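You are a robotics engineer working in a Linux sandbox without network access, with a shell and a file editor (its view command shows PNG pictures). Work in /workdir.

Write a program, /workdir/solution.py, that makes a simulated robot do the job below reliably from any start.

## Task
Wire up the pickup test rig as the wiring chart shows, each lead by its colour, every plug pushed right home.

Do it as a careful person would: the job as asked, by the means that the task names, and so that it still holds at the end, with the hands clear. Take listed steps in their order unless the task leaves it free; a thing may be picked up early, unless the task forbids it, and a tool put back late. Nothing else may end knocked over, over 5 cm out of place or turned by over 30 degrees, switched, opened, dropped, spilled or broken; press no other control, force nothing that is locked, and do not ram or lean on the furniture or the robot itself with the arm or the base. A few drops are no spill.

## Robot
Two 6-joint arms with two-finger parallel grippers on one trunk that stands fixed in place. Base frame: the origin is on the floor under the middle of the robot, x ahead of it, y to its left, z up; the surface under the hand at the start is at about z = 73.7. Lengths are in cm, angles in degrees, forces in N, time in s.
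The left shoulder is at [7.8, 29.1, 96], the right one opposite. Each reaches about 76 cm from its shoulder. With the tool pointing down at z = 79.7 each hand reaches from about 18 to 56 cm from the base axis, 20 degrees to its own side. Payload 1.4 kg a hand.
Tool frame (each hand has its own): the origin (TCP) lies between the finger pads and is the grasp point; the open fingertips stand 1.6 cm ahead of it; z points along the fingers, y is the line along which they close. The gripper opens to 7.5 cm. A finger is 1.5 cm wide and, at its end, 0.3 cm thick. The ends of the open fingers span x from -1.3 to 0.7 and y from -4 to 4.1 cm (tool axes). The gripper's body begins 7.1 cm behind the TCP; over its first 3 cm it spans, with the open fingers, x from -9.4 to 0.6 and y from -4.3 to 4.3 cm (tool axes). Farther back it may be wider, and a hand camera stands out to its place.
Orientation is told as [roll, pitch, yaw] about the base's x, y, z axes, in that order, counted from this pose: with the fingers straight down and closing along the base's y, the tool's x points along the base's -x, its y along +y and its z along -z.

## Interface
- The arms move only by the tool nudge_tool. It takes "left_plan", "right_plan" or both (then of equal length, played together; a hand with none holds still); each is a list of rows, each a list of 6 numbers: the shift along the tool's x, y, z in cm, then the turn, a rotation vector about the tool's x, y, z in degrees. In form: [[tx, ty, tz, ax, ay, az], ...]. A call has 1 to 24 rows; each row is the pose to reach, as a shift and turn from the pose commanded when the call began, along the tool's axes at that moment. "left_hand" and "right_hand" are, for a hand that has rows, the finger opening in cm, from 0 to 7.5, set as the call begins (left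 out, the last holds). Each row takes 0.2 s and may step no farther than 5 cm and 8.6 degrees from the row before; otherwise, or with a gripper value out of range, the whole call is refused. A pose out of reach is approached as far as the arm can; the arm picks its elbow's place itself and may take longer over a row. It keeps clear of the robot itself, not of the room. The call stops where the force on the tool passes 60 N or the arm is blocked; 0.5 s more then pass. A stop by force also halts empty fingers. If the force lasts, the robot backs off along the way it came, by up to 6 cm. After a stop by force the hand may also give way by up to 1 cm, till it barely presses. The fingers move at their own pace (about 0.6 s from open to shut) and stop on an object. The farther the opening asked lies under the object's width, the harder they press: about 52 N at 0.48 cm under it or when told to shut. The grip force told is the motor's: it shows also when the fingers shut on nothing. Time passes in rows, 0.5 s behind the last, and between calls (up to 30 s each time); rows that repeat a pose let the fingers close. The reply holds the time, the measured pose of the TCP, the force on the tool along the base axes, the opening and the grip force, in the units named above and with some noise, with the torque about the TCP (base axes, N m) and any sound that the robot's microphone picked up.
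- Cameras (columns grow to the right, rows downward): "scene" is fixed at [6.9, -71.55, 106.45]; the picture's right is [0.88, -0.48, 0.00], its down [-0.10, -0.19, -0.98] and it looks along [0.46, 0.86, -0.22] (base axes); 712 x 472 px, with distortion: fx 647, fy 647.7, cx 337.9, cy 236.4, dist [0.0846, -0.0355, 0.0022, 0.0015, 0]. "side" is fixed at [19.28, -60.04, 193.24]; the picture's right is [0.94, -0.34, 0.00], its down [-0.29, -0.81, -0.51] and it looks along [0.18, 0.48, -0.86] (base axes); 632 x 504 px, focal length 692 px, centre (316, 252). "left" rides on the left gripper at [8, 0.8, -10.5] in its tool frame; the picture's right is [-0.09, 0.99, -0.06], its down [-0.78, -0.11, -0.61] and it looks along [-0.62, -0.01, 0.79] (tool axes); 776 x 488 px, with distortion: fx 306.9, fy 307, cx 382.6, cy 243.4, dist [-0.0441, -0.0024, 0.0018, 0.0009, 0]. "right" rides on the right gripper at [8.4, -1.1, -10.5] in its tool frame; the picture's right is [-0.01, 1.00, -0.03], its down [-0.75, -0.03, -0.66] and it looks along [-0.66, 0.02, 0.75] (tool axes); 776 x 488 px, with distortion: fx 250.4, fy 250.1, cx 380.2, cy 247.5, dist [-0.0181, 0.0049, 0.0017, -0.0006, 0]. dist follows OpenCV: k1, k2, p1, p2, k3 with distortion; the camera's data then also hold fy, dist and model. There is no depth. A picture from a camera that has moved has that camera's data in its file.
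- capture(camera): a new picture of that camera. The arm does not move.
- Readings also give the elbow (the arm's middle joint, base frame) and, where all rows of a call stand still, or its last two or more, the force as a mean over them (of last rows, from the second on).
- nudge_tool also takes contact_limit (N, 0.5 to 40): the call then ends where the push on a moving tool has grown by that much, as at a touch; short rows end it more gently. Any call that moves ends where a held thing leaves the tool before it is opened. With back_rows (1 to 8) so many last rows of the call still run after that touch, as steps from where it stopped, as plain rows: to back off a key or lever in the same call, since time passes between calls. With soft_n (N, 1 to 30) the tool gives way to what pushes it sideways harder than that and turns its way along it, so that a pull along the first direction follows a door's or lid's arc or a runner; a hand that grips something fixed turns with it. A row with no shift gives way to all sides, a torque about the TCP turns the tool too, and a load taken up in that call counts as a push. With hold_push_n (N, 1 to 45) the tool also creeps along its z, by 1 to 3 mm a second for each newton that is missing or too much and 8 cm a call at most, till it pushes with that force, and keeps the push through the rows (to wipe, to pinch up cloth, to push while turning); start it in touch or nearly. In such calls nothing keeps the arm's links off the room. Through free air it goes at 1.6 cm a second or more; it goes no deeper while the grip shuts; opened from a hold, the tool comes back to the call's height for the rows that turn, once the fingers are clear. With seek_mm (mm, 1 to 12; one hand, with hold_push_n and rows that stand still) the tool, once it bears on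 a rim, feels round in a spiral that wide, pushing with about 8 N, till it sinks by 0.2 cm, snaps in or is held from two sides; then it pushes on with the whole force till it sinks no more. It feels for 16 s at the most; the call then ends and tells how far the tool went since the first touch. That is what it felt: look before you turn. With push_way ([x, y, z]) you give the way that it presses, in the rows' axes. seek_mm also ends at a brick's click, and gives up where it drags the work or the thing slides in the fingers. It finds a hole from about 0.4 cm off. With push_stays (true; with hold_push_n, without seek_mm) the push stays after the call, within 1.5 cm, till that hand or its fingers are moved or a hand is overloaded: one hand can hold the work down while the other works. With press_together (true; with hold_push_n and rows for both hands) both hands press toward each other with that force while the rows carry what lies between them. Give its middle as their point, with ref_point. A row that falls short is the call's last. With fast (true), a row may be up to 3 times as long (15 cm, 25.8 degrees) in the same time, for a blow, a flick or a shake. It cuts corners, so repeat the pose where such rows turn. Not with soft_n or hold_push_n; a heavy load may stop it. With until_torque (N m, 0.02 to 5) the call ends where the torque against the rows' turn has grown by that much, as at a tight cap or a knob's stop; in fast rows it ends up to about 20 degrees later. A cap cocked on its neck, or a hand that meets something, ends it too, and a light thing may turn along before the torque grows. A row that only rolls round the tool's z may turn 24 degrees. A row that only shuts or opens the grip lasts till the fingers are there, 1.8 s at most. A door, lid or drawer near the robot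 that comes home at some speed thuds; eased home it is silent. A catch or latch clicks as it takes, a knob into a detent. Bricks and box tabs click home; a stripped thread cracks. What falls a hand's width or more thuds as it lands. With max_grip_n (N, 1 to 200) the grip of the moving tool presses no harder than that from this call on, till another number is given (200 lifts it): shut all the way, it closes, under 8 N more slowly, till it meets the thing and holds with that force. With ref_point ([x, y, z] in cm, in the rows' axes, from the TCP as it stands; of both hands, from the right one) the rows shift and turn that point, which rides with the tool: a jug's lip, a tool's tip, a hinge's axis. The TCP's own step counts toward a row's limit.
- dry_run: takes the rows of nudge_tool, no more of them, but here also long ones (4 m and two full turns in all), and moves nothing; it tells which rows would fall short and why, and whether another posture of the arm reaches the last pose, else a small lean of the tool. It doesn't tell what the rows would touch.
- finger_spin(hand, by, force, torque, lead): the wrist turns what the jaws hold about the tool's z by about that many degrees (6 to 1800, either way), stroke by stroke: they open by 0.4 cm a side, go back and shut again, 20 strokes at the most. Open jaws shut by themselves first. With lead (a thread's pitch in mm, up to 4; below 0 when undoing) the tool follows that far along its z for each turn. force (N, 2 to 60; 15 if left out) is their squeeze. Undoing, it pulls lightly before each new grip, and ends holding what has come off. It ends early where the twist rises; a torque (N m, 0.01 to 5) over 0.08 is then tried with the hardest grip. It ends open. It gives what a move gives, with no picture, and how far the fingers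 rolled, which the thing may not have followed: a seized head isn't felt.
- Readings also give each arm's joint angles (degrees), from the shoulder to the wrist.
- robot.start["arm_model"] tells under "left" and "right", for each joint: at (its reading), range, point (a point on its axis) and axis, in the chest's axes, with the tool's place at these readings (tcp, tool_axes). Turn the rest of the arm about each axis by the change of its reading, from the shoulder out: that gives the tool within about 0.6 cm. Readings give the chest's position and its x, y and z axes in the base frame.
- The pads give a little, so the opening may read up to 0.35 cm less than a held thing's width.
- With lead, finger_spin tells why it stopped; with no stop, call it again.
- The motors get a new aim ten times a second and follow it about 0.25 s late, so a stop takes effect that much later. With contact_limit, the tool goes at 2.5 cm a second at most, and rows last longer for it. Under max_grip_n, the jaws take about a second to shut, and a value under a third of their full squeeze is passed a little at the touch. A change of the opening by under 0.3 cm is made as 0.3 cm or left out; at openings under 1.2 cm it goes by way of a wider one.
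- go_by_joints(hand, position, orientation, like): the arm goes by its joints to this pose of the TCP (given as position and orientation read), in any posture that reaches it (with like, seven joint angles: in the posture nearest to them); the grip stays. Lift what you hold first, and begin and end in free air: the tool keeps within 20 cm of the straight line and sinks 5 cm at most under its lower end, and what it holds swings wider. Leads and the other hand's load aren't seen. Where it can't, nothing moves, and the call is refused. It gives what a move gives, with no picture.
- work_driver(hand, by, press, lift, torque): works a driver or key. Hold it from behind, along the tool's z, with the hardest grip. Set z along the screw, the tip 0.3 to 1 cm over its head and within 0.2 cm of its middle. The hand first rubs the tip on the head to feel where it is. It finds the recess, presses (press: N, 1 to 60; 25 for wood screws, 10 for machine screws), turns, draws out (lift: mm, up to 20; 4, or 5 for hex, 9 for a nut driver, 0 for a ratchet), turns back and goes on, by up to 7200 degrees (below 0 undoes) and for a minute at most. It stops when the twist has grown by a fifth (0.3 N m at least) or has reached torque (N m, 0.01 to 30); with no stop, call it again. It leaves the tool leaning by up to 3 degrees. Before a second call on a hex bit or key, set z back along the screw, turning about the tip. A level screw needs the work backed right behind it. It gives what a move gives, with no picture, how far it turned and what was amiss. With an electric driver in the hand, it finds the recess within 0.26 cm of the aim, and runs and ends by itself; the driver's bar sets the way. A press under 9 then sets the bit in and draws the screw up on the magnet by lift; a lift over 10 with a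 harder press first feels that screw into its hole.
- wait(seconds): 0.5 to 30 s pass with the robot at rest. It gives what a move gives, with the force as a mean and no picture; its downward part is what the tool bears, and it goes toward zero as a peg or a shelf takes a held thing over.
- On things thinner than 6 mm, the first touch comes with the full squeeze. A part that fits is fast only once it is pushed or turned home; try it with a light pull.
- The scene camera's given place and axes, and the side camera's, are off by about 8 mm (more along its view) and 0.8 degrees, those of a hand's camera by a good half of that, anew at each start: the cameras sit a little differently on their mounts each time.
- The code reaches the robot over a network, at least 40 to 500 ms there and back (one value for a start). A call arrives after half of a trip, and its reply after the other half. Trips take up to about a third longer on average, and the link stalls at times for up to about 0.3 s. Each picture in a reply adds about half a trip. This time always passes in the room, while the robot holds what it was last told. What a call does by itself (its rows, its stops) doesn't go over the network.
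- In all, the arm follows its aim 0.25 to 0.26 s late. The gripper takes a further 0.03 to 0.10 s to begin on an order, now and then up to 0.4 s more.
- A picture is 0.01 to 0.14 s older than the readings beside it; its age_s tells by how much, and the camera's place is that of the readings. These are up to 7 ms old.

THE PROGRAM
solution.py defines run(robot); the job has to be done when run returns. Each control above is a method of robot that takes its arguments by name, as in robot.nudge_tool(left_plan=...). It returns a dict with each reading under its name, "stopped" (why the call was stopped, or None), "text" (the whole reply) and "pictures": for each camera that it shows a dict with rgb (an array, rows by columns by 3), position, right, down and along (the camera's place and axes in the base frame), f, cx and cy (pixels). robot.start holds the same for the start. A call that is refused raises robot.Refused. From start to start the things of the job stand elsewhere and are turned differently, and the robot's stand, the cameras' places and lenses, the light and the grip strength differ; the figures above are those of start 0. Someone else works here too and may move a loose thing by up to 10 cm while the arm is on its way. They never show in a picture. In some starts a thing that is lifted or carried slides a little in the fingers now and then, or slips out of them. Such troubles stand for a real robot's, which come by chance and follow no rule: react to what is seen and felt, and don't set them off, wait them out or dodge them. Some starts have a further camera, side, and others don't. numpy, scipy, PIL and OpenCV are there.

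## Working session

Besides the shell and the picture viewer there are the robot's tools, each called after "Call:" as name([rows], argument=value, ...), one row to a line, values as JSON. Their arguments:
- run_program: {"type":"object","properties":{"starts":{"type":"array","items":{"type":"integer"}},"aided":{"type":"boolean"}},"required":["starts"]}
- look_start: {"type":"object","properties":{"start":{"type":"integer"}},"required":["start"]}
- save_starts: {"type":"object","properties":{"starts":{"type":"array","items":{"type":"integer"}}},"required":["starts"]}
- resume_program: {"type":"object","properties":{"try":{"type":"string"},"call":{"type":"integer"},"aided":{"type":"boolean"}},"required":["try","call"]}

Start 0 reads:
time_s: 0.0
left_position: [28.46, 17.26, 98.53]
left_orientation: [0.1, 0.6, -0.1]
left_force: [-0.4, 0.0, -0.4]
left_torque: [0.04, 0.04, 0.0]
left_gripper_width: 7.49
left_gripper_force: 0.0
left_joint angles: [25.3, 5.9, 0.0, 97.2, 77.4, 89.8, 25.2]
left_elbow: [10.3, 28.0, 122.28]
right_position: [26.12, -7.63, 98.67]
right_orientation: [0.3, 0.1, 0.3]
right_force: [-0.7, -0.4, -0.4]
right_torque: [-0.01, -0.01, 0.02]
right_gripper_width: 7.49
right_gripper_force: 0.1
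right_joint angles: [42.2, 13.0, 0.0, 88.6, 78.3, 89.7, 42.0]
right_elbow: [11.9, -24.72, 121.7]
chest position: [-0.01, 0.01, 95.98]
chest axes: [[1.0, 0.0004, 0.0], [-0.0004, 1.0, 0.0], [0.0, 0.0, 1.0]]
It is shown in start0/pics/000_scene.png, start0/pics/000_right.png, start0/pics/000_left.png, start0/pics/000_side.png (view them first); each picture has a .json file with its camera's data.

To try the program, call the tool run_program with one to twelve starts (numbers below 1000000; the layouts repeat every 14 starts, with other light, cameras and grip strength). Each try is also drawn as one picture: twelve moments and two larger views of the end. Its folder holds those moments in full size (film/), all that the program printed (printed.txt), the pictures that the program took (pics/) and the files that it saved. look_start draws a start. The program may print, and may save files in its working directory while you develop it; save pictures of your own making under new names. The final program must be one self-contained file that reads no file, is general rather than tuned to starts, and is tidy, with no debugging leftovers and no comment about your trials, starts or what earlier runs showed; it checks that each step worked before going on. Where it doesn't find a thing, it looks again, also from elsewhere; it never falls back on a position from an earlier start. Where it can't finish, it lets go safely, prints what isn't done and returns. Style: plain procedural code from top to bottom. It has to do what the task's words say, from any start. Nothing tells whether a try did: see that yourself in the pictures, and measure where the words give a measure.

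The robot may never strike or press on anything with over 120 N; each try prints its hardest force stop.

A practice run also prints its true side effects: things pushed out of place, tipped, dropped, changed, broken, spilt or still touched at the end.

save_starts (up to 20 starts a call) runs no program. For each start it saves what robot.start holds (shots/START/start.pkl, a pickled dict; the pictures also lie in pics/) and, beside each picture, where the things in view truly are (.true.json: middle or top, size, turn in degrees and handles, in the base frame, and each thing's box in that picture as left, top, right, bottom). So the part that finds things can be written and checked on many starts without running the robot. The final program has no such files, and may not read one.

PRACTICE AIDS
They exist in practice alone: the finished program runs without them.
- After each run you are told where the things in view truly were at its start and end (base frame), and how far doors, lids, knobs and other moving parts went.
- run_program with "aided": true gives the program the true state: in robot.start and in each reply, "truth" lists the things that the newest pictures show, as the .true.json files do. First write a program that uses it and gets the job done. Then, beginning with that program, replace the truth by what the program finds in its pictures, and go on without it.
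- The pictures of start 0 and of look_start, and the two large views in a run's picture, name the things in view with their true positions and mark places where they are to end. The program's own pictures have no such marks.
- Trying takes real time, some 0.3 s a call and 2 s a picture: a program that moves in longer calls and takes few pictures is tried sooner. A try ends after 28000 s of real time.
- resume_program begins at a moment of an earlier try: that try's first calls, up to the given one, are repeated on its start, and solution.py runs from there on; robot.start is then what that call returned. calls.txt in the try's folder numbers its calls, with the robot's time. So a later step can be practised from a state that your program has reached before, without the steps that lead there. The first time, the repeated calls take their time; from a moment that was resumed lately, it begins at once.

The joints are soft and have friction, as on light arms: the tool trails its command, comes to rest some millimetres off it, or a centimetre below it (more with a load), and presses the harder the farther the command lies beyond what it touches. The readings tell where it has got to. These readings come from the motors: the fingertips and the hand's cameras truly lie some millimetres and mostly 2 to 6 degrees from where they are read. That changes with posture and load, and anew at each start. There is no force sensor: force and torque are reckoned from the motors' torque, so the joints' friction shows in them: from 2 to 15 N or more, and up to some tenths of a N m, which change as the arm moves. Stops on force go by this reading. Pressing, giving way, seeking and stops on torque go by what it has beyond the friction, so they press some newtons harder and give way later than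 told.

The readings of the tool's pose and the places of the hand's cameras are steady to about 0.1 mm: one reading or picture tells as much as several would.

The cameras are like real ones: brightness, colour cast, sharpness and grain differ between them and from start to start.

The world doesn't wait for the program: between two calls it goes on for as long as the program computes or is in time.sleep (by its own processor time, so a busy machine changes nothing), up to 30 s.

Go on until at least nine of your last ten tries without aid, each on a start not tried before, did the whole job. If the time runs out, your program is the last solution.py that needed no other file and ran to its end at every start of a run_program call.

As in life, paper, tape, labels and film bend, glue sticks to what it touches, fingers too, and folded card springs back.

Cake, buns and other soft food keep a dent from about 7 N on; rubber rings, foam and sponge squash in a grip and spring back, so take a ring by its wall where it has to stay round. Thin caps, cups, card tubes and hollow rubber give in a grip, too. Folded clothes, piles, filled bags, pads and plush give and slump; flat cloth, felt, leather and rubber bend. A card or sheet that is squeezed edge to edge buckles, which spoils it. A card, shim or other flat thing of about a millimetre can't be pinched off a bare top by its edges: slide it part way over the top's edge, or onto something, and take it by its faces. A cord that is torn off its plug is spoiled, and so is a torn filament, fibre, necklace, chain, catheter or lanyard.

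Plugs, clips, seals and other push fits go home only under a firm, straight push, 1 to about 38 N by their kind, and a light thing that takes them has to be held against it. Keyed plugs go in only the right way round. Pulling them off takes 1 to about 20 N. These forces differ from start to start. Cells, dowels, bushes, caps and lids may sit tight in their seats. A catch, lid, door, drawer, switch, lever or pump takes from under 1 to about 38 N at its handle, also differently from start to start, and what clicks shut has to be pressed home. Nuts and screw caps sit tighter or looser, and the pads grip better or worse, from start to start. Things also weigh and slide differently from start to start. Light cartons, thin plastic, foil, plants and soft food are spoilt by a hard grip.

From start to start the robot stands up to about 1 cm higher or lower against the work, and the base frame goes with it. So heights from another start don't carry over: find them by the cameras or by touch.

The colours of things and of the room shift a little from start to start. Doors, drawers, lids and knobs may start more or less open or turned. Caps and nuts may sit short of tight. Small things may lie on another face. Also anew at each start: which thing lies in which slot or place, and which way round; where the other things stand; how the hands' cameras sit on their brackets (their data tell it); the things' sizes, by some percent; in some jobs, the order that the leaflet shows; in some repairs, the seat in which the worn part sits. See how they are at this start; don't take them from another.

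```bash
cd /workdir; ls -laR . | head -50; cat start0/pics/*.json; nproc; free -g; python3 -c "import cv2, scipy, numpy; print(cv2.__version__, scipy.__version__, numpy.__version__)"
```

```text
.:
total 16
drwxr-xr-x  4 agent agent 4096 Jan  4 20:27 .
drwxr-xr-x 22 root  root  4096 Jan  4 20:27 ..
drwxr-xr-x  2 agent agent 4096 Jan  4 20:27 pics
drwxr-xr-x  3 agent agent 4096 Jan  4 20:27 start0

./pics:
total 8
drwxr-xr-x 2 agent agent 4096 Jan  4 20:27 .
drwxr-xr-x 4 agent agent 4096 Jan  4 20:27 ..

./start0:
total 12
drwxr-xr-x 3 agent agent 4096 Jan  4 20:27 .
drwxr-xr-x 4 agent agent 4096 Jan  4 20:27 ..
drwxr-xr-x 2 agent agent 4096 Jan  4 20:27 pics

./start0/pics:
total 1868
drwxr-xr-x 2 agent agent   4096 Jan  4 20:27 .
drwxr-xr-x 3 agent agent   4096 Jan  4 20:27 ..
-rw-r--r-- 1 agent agent    275 Jan  1  1970 000_left.json
-rw-r--r-- 1 agent agent 426974 Jan  1  1970 000_left.png
-rw-r--r-- 1 agent agent    274 Jan  1  1970 000_right.json
-rw-r--r-- 1 agent agent 472435 Jan  1  1970 000_right.png
-rw-r--r-- 1 agent agent    270 Jan  1  1970 000_scene.json
-rw-r--r-- 1 agent agent 462709 Jan  1  1970 000_scene.png
-rw-r--r-- 1 agent agent    195 Jan  1  1970 000_side.json
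-rw-r--r-- 1 agent agent 519416 Jan  1  1970 000_side.png
{"position": [20.46, 17.92, 109.06], "right": [0.0984, 0.9933, 0.0609], "down": [0.7894, -0.1152, 0.603], "along": [0.6059, -0.0112, -0.7954], "f": 306.9, "cx": 382.6, "cy": 243.4, "fy": 307.0, "dist": [-0.0441, -0.0024, 0.0018, 0.0009, 0], "model": "radial", "age_s": 0.096}{"position": [17.79, -9.01, 109.08], "right": [0.0073, 0.9992, 0.038], "down": [0.7527, -0.0304, 0.6576], "along": [0.6583, 0.0239, -0.7524], "f": 250.4, "cx": 380.2, "cy": 247.5, "fy": 250.1, "dist": [-0.0181, 0.0049, 0.0017, -0.0006, 0], "model": "radial", "age_s": 0.114}{"position": [6.9, -71.55, 106.45], "right": [0.8797, -0.4755, 0.0], "down": [-0.104, -0.1925, -0.9758], "along": [0.464, 0.8584, -0.2188], "f": 647.0, "cx": 337.9, "cy": 236.4, "fy": 647.7, "dist": [0.0846, -0.0355, 0.0022, 0.0015, 0], "model": "radial", "age_s": 0.09}{"position": [19.28, -60.04, 193.24], "right": [0.939, -0.3439, 0.0], "down": [-0.295, -0.8053, -0.5143], "along": [0.1769, 0.4829, -0.8576], "f": 692.4, "cx": 316.0, "cy": 252.0, "age_s": 0.106}2
               total        used        free      shared  buff/cache   available
Mem:               3           0           3           0           0           3
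Swap:              0           0           0
4.12.0 1.16.1 2.3.5
```

View /workdir/start0/pics/000_scene.png

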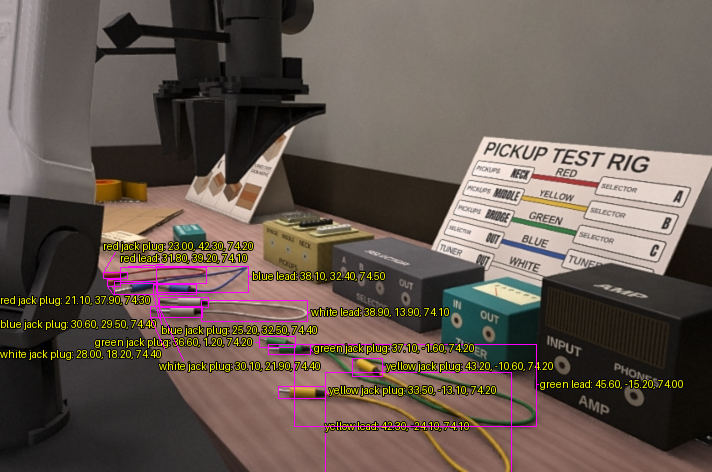

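View /workdir/start0/pics/000_right.png

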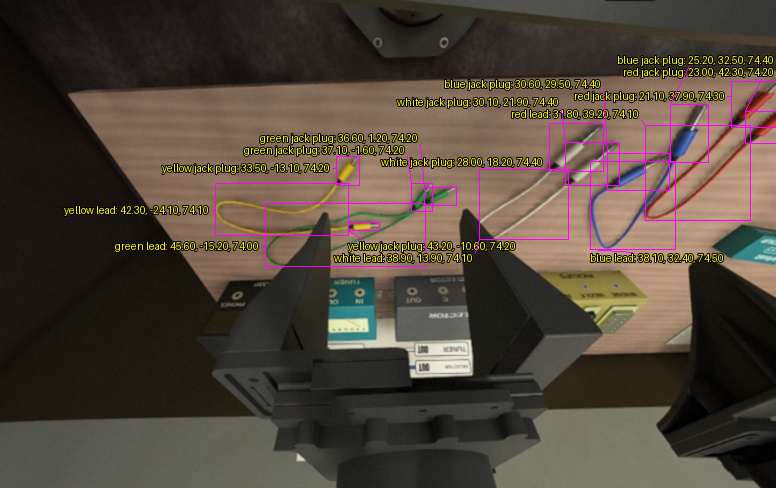

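View /workdir/start0/pics/000_left.png

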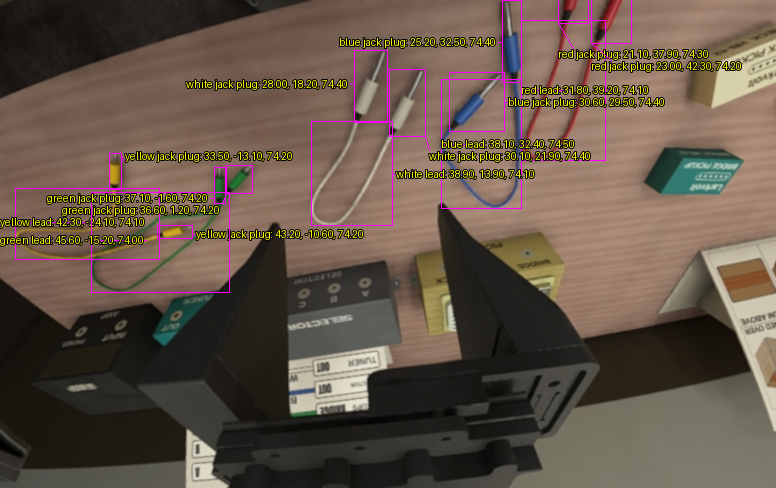

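View /workdir/start0/pics/000_side.png

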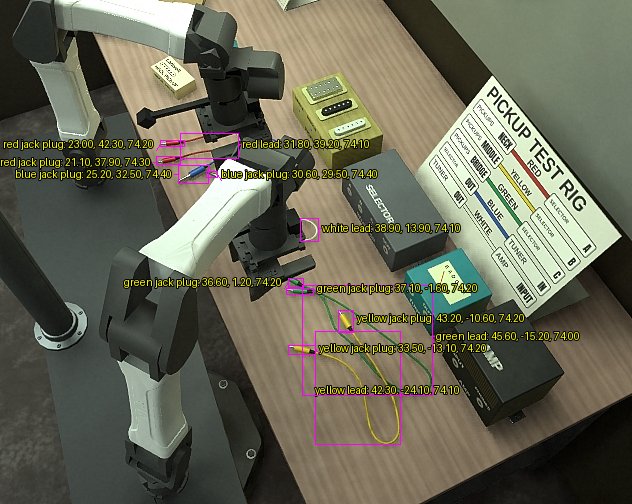

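Call:
save_starts(starts=[0,1,2,3,4,5,6,7,8,9,10,11,12,13,14,15,16,17,18,19])

```text
shots/0: start.pkl, pics/000_scene.true.json, pics/000_right.true.json, pics/000_left.true.json, pics/000_side.true.json
shots/1: start.pkl, pics/000_scene.true.json, pics/000_right.true.json, pics/000_left.true.json, pics/000_side.true.json
shots/2: start.pkl, pics/000_scene.true.json, pics/000_right.true.json, pics/000_left.true.json, pics/000_side.true.json
shots/3: start.pkl, pics/000_scene.true.json, pics/000_right.true.json, pics/000_left.true.json, pics/000_side.true.json
shots/4: start.pkl, pics/000_scene.true.json, pics/000_right.true.json, pics/000_left.true.json, pics/000_side.true.json
shots/5: start.pkl, pics/000_scene.true.json, pics/000_right.true.json, pics/000_left.true.json, pics/000_side.true.json
shots/6: start.pkl, pics/000_scene.true.json, pics/000_right.true.json, pics/000_left.true.json, pics/000_side.true.json
shots/7: start.pkl, pics/000_scene.true.json, pics/000_right.true.json, pics/000_left.true.json, pics/000_side.true.json
shots/8: start.pkl, pics/000_scene.true.json, pics/000_right.true.json, pics/000_left.true.json, pics/000_side.true.json
shots/9: start.pkl, pics/000_scene.true.json, pics/000_right.true.json, pics/000_left.true.json, pics/000_side.true.json
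shots/10: start.pkl, pics/000_scene.true.json, pics/000_right.true.json, pics/000_left.true.json, pics/000_side.true.json
shots/11: start.pkl, pics/000_scene.true.json, pics/000_right.true.json, pics/000_left.true.json, pics/000_side.true.json
shots/12: start.pkl, pics/000_scene.true.json, pics/000_right.true.json, pics/000_left.true.json, pics/000_side.true.json
shots/13: start.pkl, pics/000_scene.true.json, pics/000_right.true.json, pics/000_left.true.json, pics/000_side.true.json
shots/14: start.pkl, pics/000_scene.true.json, pics/000_right.true.json, pics/000_left.true.json, pics/000_side.true.json
shots/15: start.pkl, pics/000_scene.true.json, pics/000_right.true.json, pics/000_left.true.json, pics/000_side.true.json
shots/16: start.pkl, pics/000_scene.true.json, pics/000_right.true.json, pics/000_left.true.json, pics/000_side.true.json
shots/17: start.pkl, pics/000_scene.true.json, pics/000_right.true.json, pics/000_left.true.json, pics/000_side.true.json
shots/18: start.pkl, pics/000_scene.true.json, pics/000_right.true.json, pics/000_left.true.json, pics/000_side.true.json
shots/19: start.pkl, pics/000_scene.true.json, pics/000_right.true.json, pics/000_left.true.json, pics/000_side.true.json
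```

```bash
cd /workdir; ls shots/*/pics | head -40; cat shots/0/pics/000_scene.true.json; echo; cat shots/0/pics/000_left.true.json; python3 -c "
import pickle
d=pickle.load(open('shots/0/start.pkl','rb'))
for k,v in d.items():
    if k=='pictures':
        for c,p in v.items(): print(c,{a:(b if a!='rgb' else b.shape) for a,b in p.items()})
    else: print(k,v)
"
```

```text
shots/0/pics:
000_left.json
000_left.png
000_left.true.json
000_right.json
000_right.png
000_right.true.json
000_scene.json
000_scene.png
000_scene.true.json
000_side.json
000_side.png
000_side.true.json

shots/1/pics:
000_left.json
000_left.png
000_left.true.json
000_right.json
000_right.png
000_right.true.json
000_scene.json
000_scene.png
000_scene.true.json
000_side.json
000_side.png
000_side.true.json

shots/10/pics:
000_left.json
000_left.png
000_left.true.json
000_right.json
000_right.png
000_right.true.json
000_scene.json
000_scene.png
000_scene.true.json
000_side.json
000_side.png
{"time_s": 0.0, "things": [{"name": "red lead", "centre": [31.8, 39.2, 74.1], "corners": [[37.7, 37.1, 74.0], [37.9, 40.1, 73.9], [25.3, 41.9, 74.2], [23.5, 37.9, 74.2]], "top_z": 74.6, "box": [120, 267, 206, 283]}, {"name": "red jack plug", "centre": [21.1, 37.9, 74.3], "size": [1.1, 1.1, 5.2], "yaw": 91.0, "tilt": 93, "foot_top_z": [73.4, 75.2], "box": [107, 279, 120, 286]}, {"name": "red jack plug", "centre": [23.0, 42.3, 74.2], "size": [1.1, 1.1, 5.2], "yaw": 79.0, "tilt": 90, "foot_top_z": [73.4, 75.0], "box": [103, 272, 127, 278]}, {"name": "yellow lead", "centre": [42.3, -24.1, 74.1], "corners": [[41.0, -34.1, 73.9], [44.3, -33.2, 73.9], [43.5, -12.9, 74.2], [35.5, -14.5, 74.2]], "top_z": 74.4, "box": [325, 372, 511, 483]}, {"name": "yellow jack plug", "centre": [33.5, -13.1, 74.2], "size": [1.1, 1.1, 5.2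], "yaw": 55.0, "tilt": 90, "foot_top_z": [73.5, 75.0], "box": [278, 386, 325, 398]}, {"name": "yellow jack plug", "centre": [43.2, -10.6, 74.2], "size": [1.1, 1.1, 5.2], "yaw": 9.0, "tilt": 90, "foot_top_z": [73.5, 75.0], "box": [352, 358, 382, 376]}, {"name": "green lead", "centre": [45.6, -15.2, 74.0], "corners": [[50.2, -28.2, 74.0], [53.4, -26.8, 73.9], [38.0, -0.7, 74.2], [38.0, -0.7, 74.2]], "top_z": 74.3, "box": [294, 344, 536, 426]}, {"name": "green jack plug", "centre": [37.1, -1.6, 74.2], "size": [1.1, 1.1, 5.2], "yaw": -116.0, "tilt": 90, "foot_top_z": [73.6, 74.9], "box": [268, 344, 310, 354]}, {"name": "green jack plug", "centre": [36.6, 1.2, 74.2], "size": [1.1, 1.1, 5.2], "yaw": 39.0, "tilt": 90, "foot_top_z": [73.6, 74.9], "box": [259, 336, 295, 347]}, {"name": "blue lead", "centre": [38.1, 32.4, 74.5], "corners": [[34.3, 26.3, 74.2], [43.9, 32.5, 75.3], [43.5, 36.1, 74.2], [28.5, 33.5, 74.4]], "top_z": 75.4, "box": [156, 266, 248, 292]}, {"name": "blue jack plug", "centre": [30.6, 29.5, 74.4], "size": [1.4, 1.4, 7.4], "yaw": 48.0, "tilt": 90, "foot_top_z": [73.6, 75.2], "box": [153, 284, 196, 294]}, {"name": "blue jack plug", "centre": [25.2, 32.5, 74.4], "size": [1.4, 1.4, 7.4], "yaw": 107.0, "tilt": 90, "foot_top_z": [73.4, 75.4], "box": [114, 281, 157, 294]}, {"name": "white lead", "centre": [38.9, 13.9, 74.1], "corners": [[43.3, 8.8, 73.9], [45.2, 11.6, 73.9], [33.1, 20.1, 74.4], [31.0, 16.5, 74.4]], "top_z": 74.5, "box": [201, 300, 307, 321]}, {"name": "white jack plug", "centre": [28.0, 18.2, 74.4], "size": [1.4, 1.4, 7.4], "yaw": 61.0, "tilt": 90, "foot_top_z": [73.4, 75.3], "box": [150, 306, 202, 317]}, {"name": "white jack plug", "centre": [30.1, 21.9, 74.4], "size": [1.4, 1.4, 7.4], "yaw": 60.0, "tilt": 90, "foot_top_z": [73.4, 75.4], "box": [159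, 297, 208, 307]}]}
{"time_s": 0.0, "things": [{"name": "red lead", "centre": [31.8, 39.2, 74.1], "corners": [[37.7, 37.1, 74.0], [37.9, 40.1, 73.9], [25.3, 41.9, 74.2], [23.5, 37.9, 74.2]], "top_z": 74.6, "box": [521, 20, 605, 160]}, {"name": "red jack plug", "centre": [21.1, 37.9, 74.3], "size": [1.1, 1.1, 5.2], "yaw": 91.0, "tilt": 93, "foot_top_z": [73.4, 75.2], "box": [558, -40, 588, 23]}, {"name": "red jack plug", "centre": [23.0, 42.3, 74.2], "size": [1.1, 1.1, 5.2], "yaw": 79.0, "tilt": 90, "foot_top_z": [73.4, 75.0], "box": [591, -23, 631, 43]}, {"name": "yellow lead", "centre": [42.3, -24.1, 74.1], "corners": [[41.0, -34.1, 73.9], [44.3, -33.2, 73.9], [43.5, -12.9, 74.2], [35.5, -14.5, 74.2]], "top_z": 74.4, "box": [15, 188, 159, 259]}, {"name": "yellow jack plug", "centre": [33.5, -13.1, 74.2], "size": [1.1, 1.1, 5.2], "yaw": 55.0, "tilt": 90, "foot_top_z": [73.5, 75.0], "box": [109, 153, 121, 189]}, {"name": "yellow jack plug", "centre": [43.2, -10.6, 74.2], "size": [1.1, 1.1, 5.2], "yaw": 9.0, "tilt": 90, "foot_top_z": [73.5, 75.0], "box": [157, 225, 192, 238]}, {"name": "green lead", "centre": [45.6, -15.2, 74.0], "corners": [[50.2, -28.2, 74.0], [53.4, -26.8, 73.9], [38.0, -0.7, 74.2], [38.0, -0.7, 74.2]], "top_z": 74.3, "box": [91, 192, 229, 292]}, {"name": "green jack plug", "centre": [37.1, -1.6, 74.2], "size": [1.1, 1.1, 5.2], "yaw": -116.0, "tilt": 90, "foot_top_z": [73.6, 74.9], "box": [214, 167, 225, 203]}, {"name": "green jack plug", "centre": [36.6, 1.2, 74.2], "size": [1.1, 1.1, 5.2], "yaw": 39.0, "tilt": 90, "foot_top_z": [73.6, 74.9], "box": [226, 165, 252, 193]}, {"name": "blue lead", "centre": [38.1, 32.4, 74.5], "corners": [[34.3, 26.3, 74.2], [43.9, 32.5, 75.3], [43.5, 36.1, 74.2], [28.5, 33.5, 74.4]], "top_z": 75.4, "box": [441, 79, 521, 208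]}, {"name": "blue jack plug", "centre": [30.6, 29.5, 74.4], "size": [1.4, 1.4, 7.4], "yaw": 48.0, "tilt": 90, "foot_top_z": [73.6, 75.2], "box": [449, 72, 504, 131]}, {"name": "blue jack plug", "centre": [25.2, 32.5, 74.4], "size": [1.4, 1.4, 7.4], "yaw": 107.0, "tilt": 90, "foot_top_z": [73.4, 75.4], "box": [502, 0, 521, 82]}, {"name": "white lead", "centre": [38.9, 13.9, 74.1], "corners": [[43.3, 8.8, 73.9], [45.2, 11.6, 73.9], [33.1, 20.1, 74.4], [31.0, 16.5, 74.4]], "top_z": 74.5, "box": [311, 121, 392, 225]}, {"name": "white jack plug", "centre": [28.0, 18.2, 74.4], "size": [1.4, 1.4, 7.4], "yaw": 61.0, "tilt": 90, "foot_top_z": [73.4, 75.3], "box": [354, 50, 387, 122]}, {"name": "white jack plug", "centre": [30.1, 21.9, 74.4], "size": [1.4, 1.4, 7.4], "yaw": 60.0, "tilt": 90, "foot_top_z": [73.4, 75.4], "box": [389, 69, 425, 136]}]}stopped None
text time_s: 0.0
left_position: [28.46, 17.26, 98.53]
left_orientation: [0.1, 0.6, -0.1]
left_force: [-0.4, 0.0, -0.4]
left_torque: [0.04, 0.04, 0.0]
left_gripper_width: 7.49
left_gripper_force: 0.0
left_joint angles: [25.3, 5.9, 0.0, 97.2, 77.4, 89.8, 25.2]
left_elbow: [10.3, 28.0, 122.28]
right_position: [26.12, -7.63, 98.67]
right_orientation: [0.3, 0.1, 0.3]
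right_force: [-0.7, -0.4, -0.4]
right_torque: [-0.01, -0.01, 0.02]
right_gripper_width: 7.49
right_gripper_force: 0.1
right_joint angles: [42.2, 13.0, 0.0, 88.6, 78.3, 89.7, 42.0]
right_elbow: [11.9, -24.72, 121.7]
chest position: [-0.01, 0.01, 95.98]
chest axes: [[1.0, 0.0004, 0.0], [-0.0004, 1.0, 0.0], [0.0, 0.0, 1.0]]
time_s 0.0
left_position [28.46, 17.26, 98.53]
left_orientation [0.1, 0.6, -0.1]
left_force [-0.4, 0.0, -0.4]
left_torque [0.04, 0.04, 0.0]
left_gripper_width 7.49
left_gripper_force 0.0
left_joint angles [25.3, 5.9, 0.0, 97.2, 77.4, 89.8, 25.2]
left_elbow [10.3, 28.0, 122.28]
right_position [26.12, -7.63, 98.67]
right_orientation [0.3, 0.1, 0.3]
right_force [-0.7, -0.4, -0.4]
right_torque [-0.01, -0.01, 0.02]
right_gripper_width 7.49
right_gripper_force 0.1
right_joint angles [42.2, 13.0, 0.0, 88.6, 78.3, 89.7, 42.0]
right_elbow [11.9, -24.72, 121.7]
chest position [-0.01, 0.01, 95.98]
chest axes [[1.0, 0.0004, 0.0], [-0.0004, 1.0, 0.0], [0.0, 0.0, 1.0]]
scene {'position': array([  6.9 , -71.55, 106.45]), 'right': array([ 0.8797, -0.4755,  0.    ]), 'down': array([-0.104 , -0.1925, -0.9758]), 'along': array([ 0.464 ,  0.8584, -0.2188]), 'f': 647.0, 'cx': 337.9, 'cy': 236.4, 'fy': 647.7, 'dist': array([ 0.0846, -0.0355,  0.0022,  0.0015,  0.    ]), 'model': 'radial', 'age_s': 0.09, 'rgb': (472, 712, 3)}
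right {'position': array([ 17.79,  -9.01, 109.08]), 'right': array([0.0073, 0.9992, 0.038 ]), 'down': array([ 0.7527, -0.0304,  0.6576]), 'along': array([ 0.6583,  0.0239, -0.7524]), 'f': 250.4, 'cx': 380.2, 'cy': 247.5, 'fy': 250.1, 'dist': array([-0.0181,  0.0049,  0.0017, -0.0006,  0.    ]), 'model': 'radial', 'age_s': 0.114, 'rgb': (488, 776, 3)}
left {'position': array([ 20.46,  17.92, 109.06]), 'right': array([0.0984, 0.9933, 0.0609]), 'down': array([ 0.7894, -0.1152,  0.603 ]), 'along': array([ 0.6059, -0.0112, -0.7954]), 'f': 306.9, 'cx': 382.6, 'cy': 243.4, 'fy': 307.0, 'dist': array([-0.0441, -0.0024,  0.0018,  0.0009,  0.    ]), 'model': 'radial', 'age_s': 0.096, 'rgb': (488, 776, 3)}
side {'position': array([ 19.28, -60.04, 193.24]), 'right': array([ 0.939 , -0.3439,  0.    ]), 'down': array([-0.295 , -0.8053, -0.5143]), 'along': array([ 0.1769,  0.4829, -0.8576]), 'f': 692.4, 'cx': 316.0, 'cy': 252.0, 'age_s': 0.106, 'rgb': (504, 632, 3)}
arm_model {'left': {'at': [25.32, 5.94, 0.0, 97.24, 77.35, 89.81, 25.24], 'range': [[-148.0, 173.0], [-88.0, 118.0], [0.0, 0.0], [2.0, 175.0], [-88.0, 88.0], [2.0, 178.0], [-118.0, 118.0]], 'point': [[6.0, 30.0, -4.09], [7.81, 29.14, 0.0], [7.81, 29.14, 0.0], [10.28, 27.97, 26.26], [33.08, 17.19, 26.51], [36.59, 15.53, 19.07], [32.98, 17.22, 15.58]], 'axis': [[0.0, 0.0, -1.0], [0.4277, 0.9039, 0.0], [0.0, 0.0, 0.0], [0.4277, 0.9039, 0.0], [0.4277, 0.9039, 0.0], [0.9039, -0.4277, -0.0094], [0.0099, -0.001, 1.0]], 'slides': [False, False, False, False, False, False, False], 'tcp': [28.45, 17.24, 2.53], 'tool_axes': [[-1.0, 0.0013, 0.0099], [0.0013, 1.0, 0.001], [-0.0099, 0.001, -1.0]]}, 'right': {'at': [42.24, 12.98, 0.0, 88.59, 78.28, 89.7, 42.0], 'range': [[-148.0, 173.0], [-88.0, 118.0], [0.0, 0.0], [2.0, 175.0], [-88.0, 88.0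], [2.0, 178.0], [-118.0, 118.0]], 'point': [[6.0, -30.0, -4.09], [7.48, -28.65, 0.0], [7.48, -28.65, 0.0], [11.87, -24.67, 25.73], [30.53, -7.72, 26.69], [33.47, -5.06, 19.3], [30.54, -7.69, 15.76]], 'axis': [[0.0, 0.0, 1.0], [-0.6723, 0.7403, 0.0], [0.0, 0.0, 0.0], [-0.6723, 0.7403, 0.0], [-0.6723, 0.7403, 0.0], [-0.7403, -0.6723, -0.0025], [-0.0017, 0.0056, -1.0]], 'slides': [False, False, False, False, False, False, False], 'tcp': [26.12, -7.64, 2.67], 'tool_axes': [[-1.0, -0.0043, 0.0017], [-0.0043, 1.0, 0.0056], [-0.0017, 0.0056, -1.0]]}}
```

```bash
cd /workdir; mkdir -p tools view; cat > tools/mont.py <<'E'
import sys, cv2, numpy as np
def mont(files, out, cols=2, w=776, h=488, labels=None):
    ims=[]
    for i,f in enumerate(files):
        im=cv2.imread(f) if isinstance(f,str) else f
        if im is None: im=np.zeros((h,w,3),np.uint8)
        s=min(w/im.shape[1],h/im.shape[0]); im=cv2.resize(im,None,fx=s,fy=s,interpolation=cv2.INTER_AREA if s<1 else cv2.INTER_CUBIC)
        c=np.zeros((h,w,3),np.uint8); c[:im.shape[0],:im.shape[1]]=im[:h,:w]
        cv2.putText(c,labels[i] if labels else (f[-34:] if isinstance(f,str) else str(i)),(3,14),0,0.45,(0,255,255),1)
        ims.append(c)
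    while len(ims)%cols: ims.append(np.zeros((h,w,3),np.uint8))
    cv2.imwrite(out,np.vstack([np.hstack(ims[i:i+cols]) for i in range(0,len(ims),cols)]))
if __name__=='__main__':
    mont(sys.argv[5:],sys.argv[1],int(sys.argv[2]),int(sys.argv[3]),int(sys.argv[4]))
E
python3 tools/mont.py view/a.png 3 660 440 shots/{1,2,3,4,5,6,7,8,9}/pics/000_scene.png
python3 - <<'E'
import pickle
for s in range(20):
    d=pickle.load(open(f'shots/{s}/start.pkl','rb'))
    print(s,d['left_position'],d['right_position'],d['chest position'],d['chest axes'][0])
    for c,p in d['pictures'].items(): print('    ',c,p['rgb'].shape,p['f'],p['position'],p['along'],p.get('dist'),p.get('model'))
E
```

```text
0 [28.46, 17.26, 98.53] [26.12, -7.63, 98.67] [-0.01, 0.01, 95.98] [1.0, 0.0004, 0.0]
     scene (472, 712, 3) 647.0 [  6.9  -71.55 106.45] [ 0.464   0.8584 -0.2188] [ 0.0846 -0.0355  0.0022  0.0015  0.    ] radial
     right (488, 776, 3) 250.4 [ 17.79  -9.01 109.08] [ 0.6583  0.0239 -0.7524] [-0.0181  0.0049  0.0017 -0.0006  0.    ] radial
     left (488, 776, 3) 306.9 [ 20.46  17.92 109.06] [ 0.6059 -0.0112 -0.7954] [-0.0441 -0.0024  0.0018  0.0009  0.    ] radial
     side (504, 632, 3) 692.4 [ 19.28 -60.04 193.24] [ 0.1769  0.4829 -0.8576] None None
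1 [32.08, 23.05, 99.55] [26.64, -6.04, 99.55] [0.01, 0.01, 95.99] [1.0, 0.0001, 0.0]
     scene (472, 712, 3) 534.9 [  9.4   90.92 111.78] [ 0.2484 -0.9191 -0.3058] [ 0.0907 -0.038  -0.0002  0.0014  0.    ] radial
     right (488, 776, 3) 272.5 [ 18.41  -7.26 109.56] [ 0.669   0.1086 -0.7352] [-0.0201  0.005   0.0008 -0.      0.    ] radial
     left (488, 776, 3) 261.7 [ 23.17  24.34 110.21] [ 0.6513 -0.0276 -0.7584] [-0.0616  0.0145 -0.0007  0.0002  0.    ] radial
     side (504, 632, 3) 465.1 [ 21.33  -9.38 180.83] [ 0.1635  0.0747 -0.9837] None None
2 [30.1, 25.78, 99.34] [26.86, -4.4, 99.47] [0.0, -0.01, 95.99] [1.0, -0.0002, 0.0]
     scene (472, 712, 3) 563.1 [  2.59 -73.79 117.68] [ 0.3618  0.8637 -0.3507] [ 0.0387 -0.0217  0.0012  0.0007  0.    ] radial
     right (488, 776, 3) 245.7 [ 18.85  -5.17 109.71] [ 0.6122  0.0643 -0.7881] [-0.0133 -0.002   0.0002  0.0019  0.    ] radial
     left (488, 776, 3) 244.3 [ 22.04  26.17 109.49] [ 0.6686 -0.1142 -0.7348] [-0.0415  0.0252 -0.0006 -0.001   0.    ] radial
     side (504, 632, 3) 578.0 [ 11.03  93.24 141.43] [ 0.2349 -0.7621 -0.6033] None None
3 [34.61, 25.33, 98.23] [26.86, -4.36, 98.23] [0.0, -0.02, 96.0] [1.0, -0.0001, 0.0]
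     scene (472, 712, 3) 517.9 [ 30.38  98.75 120.09] [ 0.001  -0.9089 -0.4171] [ 0.066  -0.0035  0.0015  0.0004  0.    ] radial
     right (488, 776, 3) 314.4 [ 19.05  -4.98 108.35] [ 0.6441  0.1336 -0.7531] [-0.0421 -0.0047  0.0017 -0.0006  0.    ] radial
     left (488, 776, 3) 250.3 [ 26.41  25.58 108.47] [ 0.6363 -0.1021 -0.7647] [-0.0042  0.0033 -0.0015  0.0004  0.    ] radial
     side (504, 632, 3) 692.4 [  8.53 -57.93 195.38] [ 0.2168  0.4623 -0.8598] None None
4 [33.12, 21.64, 98.87] [26.48, -6.67, 98.88] [-0.0, -0.0, 95.99] [1.0, -0.0002, 0.0]
     scene (472, 712, 3) 617.1 [  5.11  86.83 106.66] [ 0.3154 -0.908  -0.2759] [ 0.0528 -0.0263  0.0009 -0.0002  0.    ] radial
     right (488, 776, 3) 340.7 [ 18.    -8.11 109.51] [ 0.6405  0.1014 -0.7612] [-0.0149 -0.0192 -0.0015 -0.0002  0.    ] radial
     left (488, 776, 3) 319.9 [ 24.63  22.2  109.56] [ 0.6546 -0.0695 -0.7528] [-0.0128 -0.0139  0.0004 -0.0007  0.    ] radial
     side (504, 632, 3) 692.4 [  1.42 -99.55 152.32] [ 0.2646  0.796  -0.5444] None None
5 [26.33, 7.48, 99.87] [29.75, -14.92, 99.82] [-0.0, 0.01, 95.98] [1.0, -0.0002, 0.0]
     scene (472, 712, 3) 478.8 [ 24.24  79.09 125.75] [ 0.1406 -0.8676 -0.477 ] [ 0.1    -0.0083 -0.0005 -0.0006  0.    ] radial
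     right (488, 776, 3) 290.0 [ 21.65 -16.16 109.9 ] [ 0.65    0.0325 -0.7592] [-0.0009 -0.0061 -0.0011 -0.0008  0.    ] radial
     left (488, 776, 3) 258.3 [ 17.93   8.72 110.43] [ 0.5942  0.0094 -0.8042] [-0.0383  0.0044  0.0003 -0.0013  0.    ] radial
     side (504, 632, 3) 592.1 [ 22.44 -70.65 145.59] [ 0.1921  0.7059 -0.6818] None None
6 [29.27, 26.55, 99.91] [27.16, -2.17, 99.94] [0.01, -0.0, 96.01] [1.0, -0.0003, 0.0]
     scene (472, 712, 3) 258.4 [  2.31   1.21 147.89] [ 0.4725  0.0828 -0.8775] [ 0.0594 -0.0051 -0.0004  0.0005  0.    ] radial
     right (488, 776, 3) 331.8 [ 18.51  -2.61 110.54] [ 0.6705  0.082  -0.7373] [-0.0214 -0.0137 -0.0004 -0.0006  0.    ] radial
     left (488, 776, 3) 246.6 [ 20.89  27.77 110.43] [ 0.5742  0.0033 -0.8187] [-0.0031 -0.0013 -0.0003 -0.0012  0.    ] radial
     side (504, 632, 3) 581.4 [ 21.82  97.71 113.4 ] [ 0.1091 -0.9394 -0.3251] None None
7 [27.69, 18.62, 101.27] [26.48, -6.36, 100.72] [0.01, -0.0, 95.99] [1.0, -0.0003, 0.0]
     scene (472, 712, 3) 537.7 [ 28.29  92.52 119.39] [ 0.0719 -0.9096 -0.4093] [ 0.1    -0.0349  0.0013  0.0009  0.    ] radial
     right (488, 776, 3) 245.6 [ 17.7   -7.38 111.36] [ 0.6218 -0.0035 -0.7832] [-0.0021  0.0042 -0.001  -0.0011  0.    ] radial
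     left (488, 776, 3) 260.5 [ 20.02  19.4  111.43] [ 0.5542 -0.0501 -0.8309] [ 0.0091 -0.0068  0.0012  0.0015  0.    ] radial
     side (504, 632, 3) 692.4 [  4.09  22.2  213.  ] [ 0.2575 -0.1298 -0.9575] None None
8 [28.9, 26.82, 99.67] [39.86, -29.98, 88.36] [-0.02, 0.01, 96.01] [1.0, 0.0, 0.0]
     scene (472, 712, 3) 526.1 [ 34.43 100.81 110.94] [-0.0096 -0.9531 -0.3026] [ 0.1    -0.0346 -0.0017  0.0007  0.    ] radial
     right (488, 776, 3) 396.4 [ 31.24 -31.33  98.82] [ 0.6743  0.0874 -0.7333] [-0.0242 -0.0279 -0.0016 -0.0009  0.    ] radial
     left (488, 776, 3) 254.6 [ 20.53  27.83 110.16] [ 0.61   -0.0236 -0.792 ] [-0.0659  0.034   0.0007 -0.0003  0.    ] radial
     side (504, 632, 3) 595.4 [ 13.97 -12.73 178.52] [ 0.2138  0.2165 -0.9526] None None
9 [33.0, 40.4, 98.39] [27.25, 0.49, 98.31] [0.01, -0.0, 96.0] [1.0, 0.0, 0.0]
     scene (472, 712, 3) 347.8 [  1.16   2.48 147.26] [ 0.3631  0.1565 -0.9185] [ 0.1    -0.0349 -0.0004  0.0003  0.    ] radial
     right (488, 776, 3) 229.8 [1.9420e+01 2.0000e-02 1.0872e+02] [ 0.6473  0.0287 -0.7616] [-0.0383  0.013  -0.0004 -0.001   0.    ] radial
     left (488, 776, 3) 239.1 [ 24.63  41.06 108.96] [ 0.6633 -0.0525 -0.7466] [-0.0524  0.0231  0.0009  0.0001  0.    ] radial
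     side (504, 632, 3) 647.2 [ -4.44  79.33 145.26] [ 0.3702 -0.628  -0.6845] None None
10 [28.7, 42.55, 98.18] [29.53, -15.69, 98.37] [-0.01, 0.01, 96.0] [1.0, 0.0, 0.0]
     scene (472, 712, 3) 535.9 [ -6.2  -87.78 122.71] [ 0.4546  0.7827 -0.4251] [ 0.0888 -0.0071 -0.0003  0.001   0.    ] radial
     right (488, 776, 3) 215.9 [ 21.12 -16.15 108.58] [ 0.6308  0.0986 -0.7697] [-0.0026  0.0125  0.0016  0.0011  0.    ] radial
     left (488, 776, 3) 296.0 [ 20.62  43.03 108.84] [ 0.5787 -0.0599 -0.8133] [-0.0172 -0.0086 -0.0006 -0.0006  0.    ] radial
     side (504, 632, 3) 680.3 [ 19.52  51.33 173.85] [ 0.1434 -0.5382 -0.8306] None None
11 [30.46, 25.07, 99.97] [26.99, -3.03, 99.93] [-0.01, -0.01, 96.0] [1.0, 0.0002, 0.0]
     scene (472, 712, 3) 617.8 [ 18.49 103.94 109.32] [ 0.1611 -0.9542 -0.2522] [ 0.0748 -0.0295 -0.0004  0.0006  0.    ] radial
     right (488, 776, 3) 287.9 [ 18.64  -3.57 110.06] [ 0.6743  0.0082 -0.7385] [-0.0162 -0.0078  0.0008 -0.0011  0.    ] radial
     left (488, 776, 3) 237.9 [ 21.76  26.3  110.63] [ 0.6662 -0.0753 -0.7419] [ 0.0089 -0.0022 -0.0002  0.0002  0.    ] radial
     side (504, 632, 3) 575.0 [ 26.09 -66.44 140.53] [ 0.1916  0.7671 -0.6122] None None
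12 [30.59, 25.08, 103.2] [27.01, -3.91, 99.54] [0.0, -0.01, 96.0] [1.0, 0.0004, 0.0]
     scene (472, 712, 3) 606.0 [ 15.73 -71.06 121.39] [ 0.3129  0.8749 -0.3696] [ 0.1    -0.0384 -0.0017  0.0006  0.    ] radial
     right (488, 776, 3) 258.5 [ 18.88  -4.88 110.12] [ 0.5734  0.0365 -0.8185] [-0.0009 -0.005   0.0003 -0.0012  0.    ] radial
     left (488, 776, 3) 250.0 [ 22.87  26.22 113.31] [ 0.6462 -0.1305 -0.7519] [-0.0193  0.0042  0.0005  0.0016  0.    ] radial
     side (504, 632, 3) 692.4 [ -3.59  99.82 170.72] [ 0.2732 -0.6747 -0.6856] None None
13 [30.43, 25.41, 98.23] [27.32, 0.98, 98.23] [-0.01, -0.01, 96.02] [1.0, -0.0004, 0.0]
     scene (472, 712, 3) 578.6 [  6.52 102.38 118.53] [ 0.2546 -0.8952 -0.3658] [ 0.0825 -0.0121  0.0007  0.0006  0.    ] radial
     right (488, 776, 3) 210.3 [ 18.66  -0.15 108.66] [ 0.5736  0.0235 -0.8188] [0.0024 0.0056 0.0015 0.0005 0.    ] radial
     left (488, 776, 3) 257.7 [ 21.75  26.27 108.43] [ 0.6331 -0.0955 -0.7681] [-0.0653  0.0075 -0.0003 -0.0012  0.    ] radial
     side (504, 632, 3) 692.4 [ 22.47 124.39 220.83] [ 0.0526 -0.6157 -0.7862] None None
14 [30.03, 14.34, 98.63] [26.09, -8.01, 98.63] [0.02, -0.0, 96.0] [1.0, 0.0, 0.0]
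     scene (472, 712, 3) 605.4 [ 29.26 -77.63 107.66] [ 0.1825  0.9525 -0.2438] [ 0.0942 -0.0194 -0.0014  0.0007  0.    ] radial
     right (488, 776, 3) 229.1 [ 17.4   -9.61 109.2 ] [ 0.6641  0.0796 -0.7434] [ 0.0124  0.0119 -0.0006 -0.0001  0.    ] radial
     left (488, 776, 3) 256.1 [ 22.09  14.75 108.87] [ 0.6365 -0.0116 -0.7712] [-0.0633  0.0307 -0.0012 -0.0002  0.    ] radial
     side (504, 632, 3) 482.8 [ 20.98  22.82 177.96] [ 0.1361 -0.1964 -0.971 ] None None
15 [32.5, 22.23, 99.52] [26.29, -6.97, 99.6] [-0.01, -0.0, 96.0] [1.0, 0.0001, 0.0]
     scene (472, 712, 3) 519.8 [ 25.28  90.12 124.43] [ 0.105  -0.8862 -0.4513] [ 0.0658 -0.0233 -0.0008  0.0006  0.    ] radial
     right (488, 776, 3) 288.9 [ 18.07  -7.99 110.  ] [ 0.6428  0.1371 -0.7537] [ 0.0069 -0.0132 -0.0013  0.0009  0.    ] radial
     left (488, 776, 3) 246.2 [ 24.54  22.45 109.89] [ 0.6418 -0.0969 -0.7608] [-0.0533  0.0134  0.0005 -0.0013  0.    ] radial
     side (504, 632, 3) 482.8 [ 20.34  -5.69 181.32] [ 0.1494  0.028  -0.9884] None None
16 [31.27, 33.38, 99.41] [26.88, -4.21, 99.42] [0.0, -0.01, 95.99] [1.0, -0.0002, 0.0]
     scene (472, 712, 3) 638.7 [ 10.36 102.57 120.87] [ 0.2323 -0.8824 -0.4092] [ 0.0923 -0.0199  0.0002 -0.0022  0.    ] radial
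     right (488, 776, 3) 213.4 [ 18.71  -5.65 110.13] [ 0.5491  0.0444 -0.8345] [-0.0176  0.0025  0.0003  0.0013  0.    ] radial
     left (488, 776, 3) 234.4 [ 22.95  33.97 109.92] [ 0.6141 -0.017  -0.7891] [-0.065   0.0234 -0.0013 -0.0011  0.    ] radial
     side (504, 632, 3) 692.4 [-38.51 100.84 222.35] [ 0.3918 -0.4832 -0.783 ] None None
17 [33.79, 31.73, 98.27] [26.85, -5.0, 98.23] [-0.01, -0.01, 96.0] [1.0, -0.0001, 0.0]
     scene (472, 712, 3) 563.2 [  1.8   89.88 128.65] [ 0.2933 -0.8007 -0.5224] [ 0.0898 -0.0304 -0.0007  0.0007  0.    ] radial
     right (488, 776, 3) 256.3 [ 18.24  -5.44 108.58] [ 0.6255  0.0424 -0.7791] [-0.0138 -0.005  -0.0006 -0.0012  0.    ] radial
     left (488, 776, 3) 323.0 [ 25.95  32.79 108.66] [ 0.5846 -0.0802 -0.8074] [-0.0433 -0.003  -0.0007 -0.001   0.    ] radial
     side (504, 632, 3) 692.4 [ -4.58 -81.84 225.02] [ 0.2503  0.492  -0.8338] None None
18 [32.99, 21.81, 98.9] [26.06, -8.1, 98.86] [-0.01, 0.01, 96.01] [1.0, -0.0002, 0.0]
     scene (472, 712, 3) 307.5 [  2.12   0.19 147.63] [ 0.4458  0.0126 -0.895 ] [ 0.0828 -0.0196 -0.0007 -0.0008  0.    ] radial
     right (488, 776, 3) 257.8 [ 18.09  -8.81 108.94] [ 0.5466  0.0236 -0.8371] [ 0.0034 -0.0068  0.0001  0.0006  0.    ] radial
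     left (488, 776, 3) 265.9 [ 24.03  22.06 109.47] [ 0.6521 -0.0111 -0.758 ] [-0.002   0.0161 -0.0004  0.001   0.    ] radial
     side (504, 632, 3) 642.1 [ 28.41  89.76 115.1 ] [ 0.0896 -0.9212 -0.3786] None None
19 [30.92, 12.83, 99.84] [28.08, -18.05, 99.88] [0.0, -0.0, 96.0] [1.0, -0.0002, 0.0]
     scene (472, 712, 3) 503.1 [ 21.52  81.79 115.93] [ 0.1734 -0.9156 -0.3627] [ 0.1    -0.0222 -0.     -0.0005  0.    ] radial
     right (488, 776, 3) 249.7 [ 20.19 -19.31 110.22] [ 0.614   0.1093 -0.7817] [-0.0279  0.0045 -0.0017  0.0007  0.    ] radial
     left (488, 776, 3) 282.5 [ 22.95  13.12 110.05] [ 0.5923 -0.0633 -0.8032] [ 0.0035 -0.0083  0.0002 -0.0009  0.    ] radial
     side (504, 632, 3) 595.0 [ 22.58 -69.08 147.7 ] [ 0.1921  0.6839 -0.7038] None None
```

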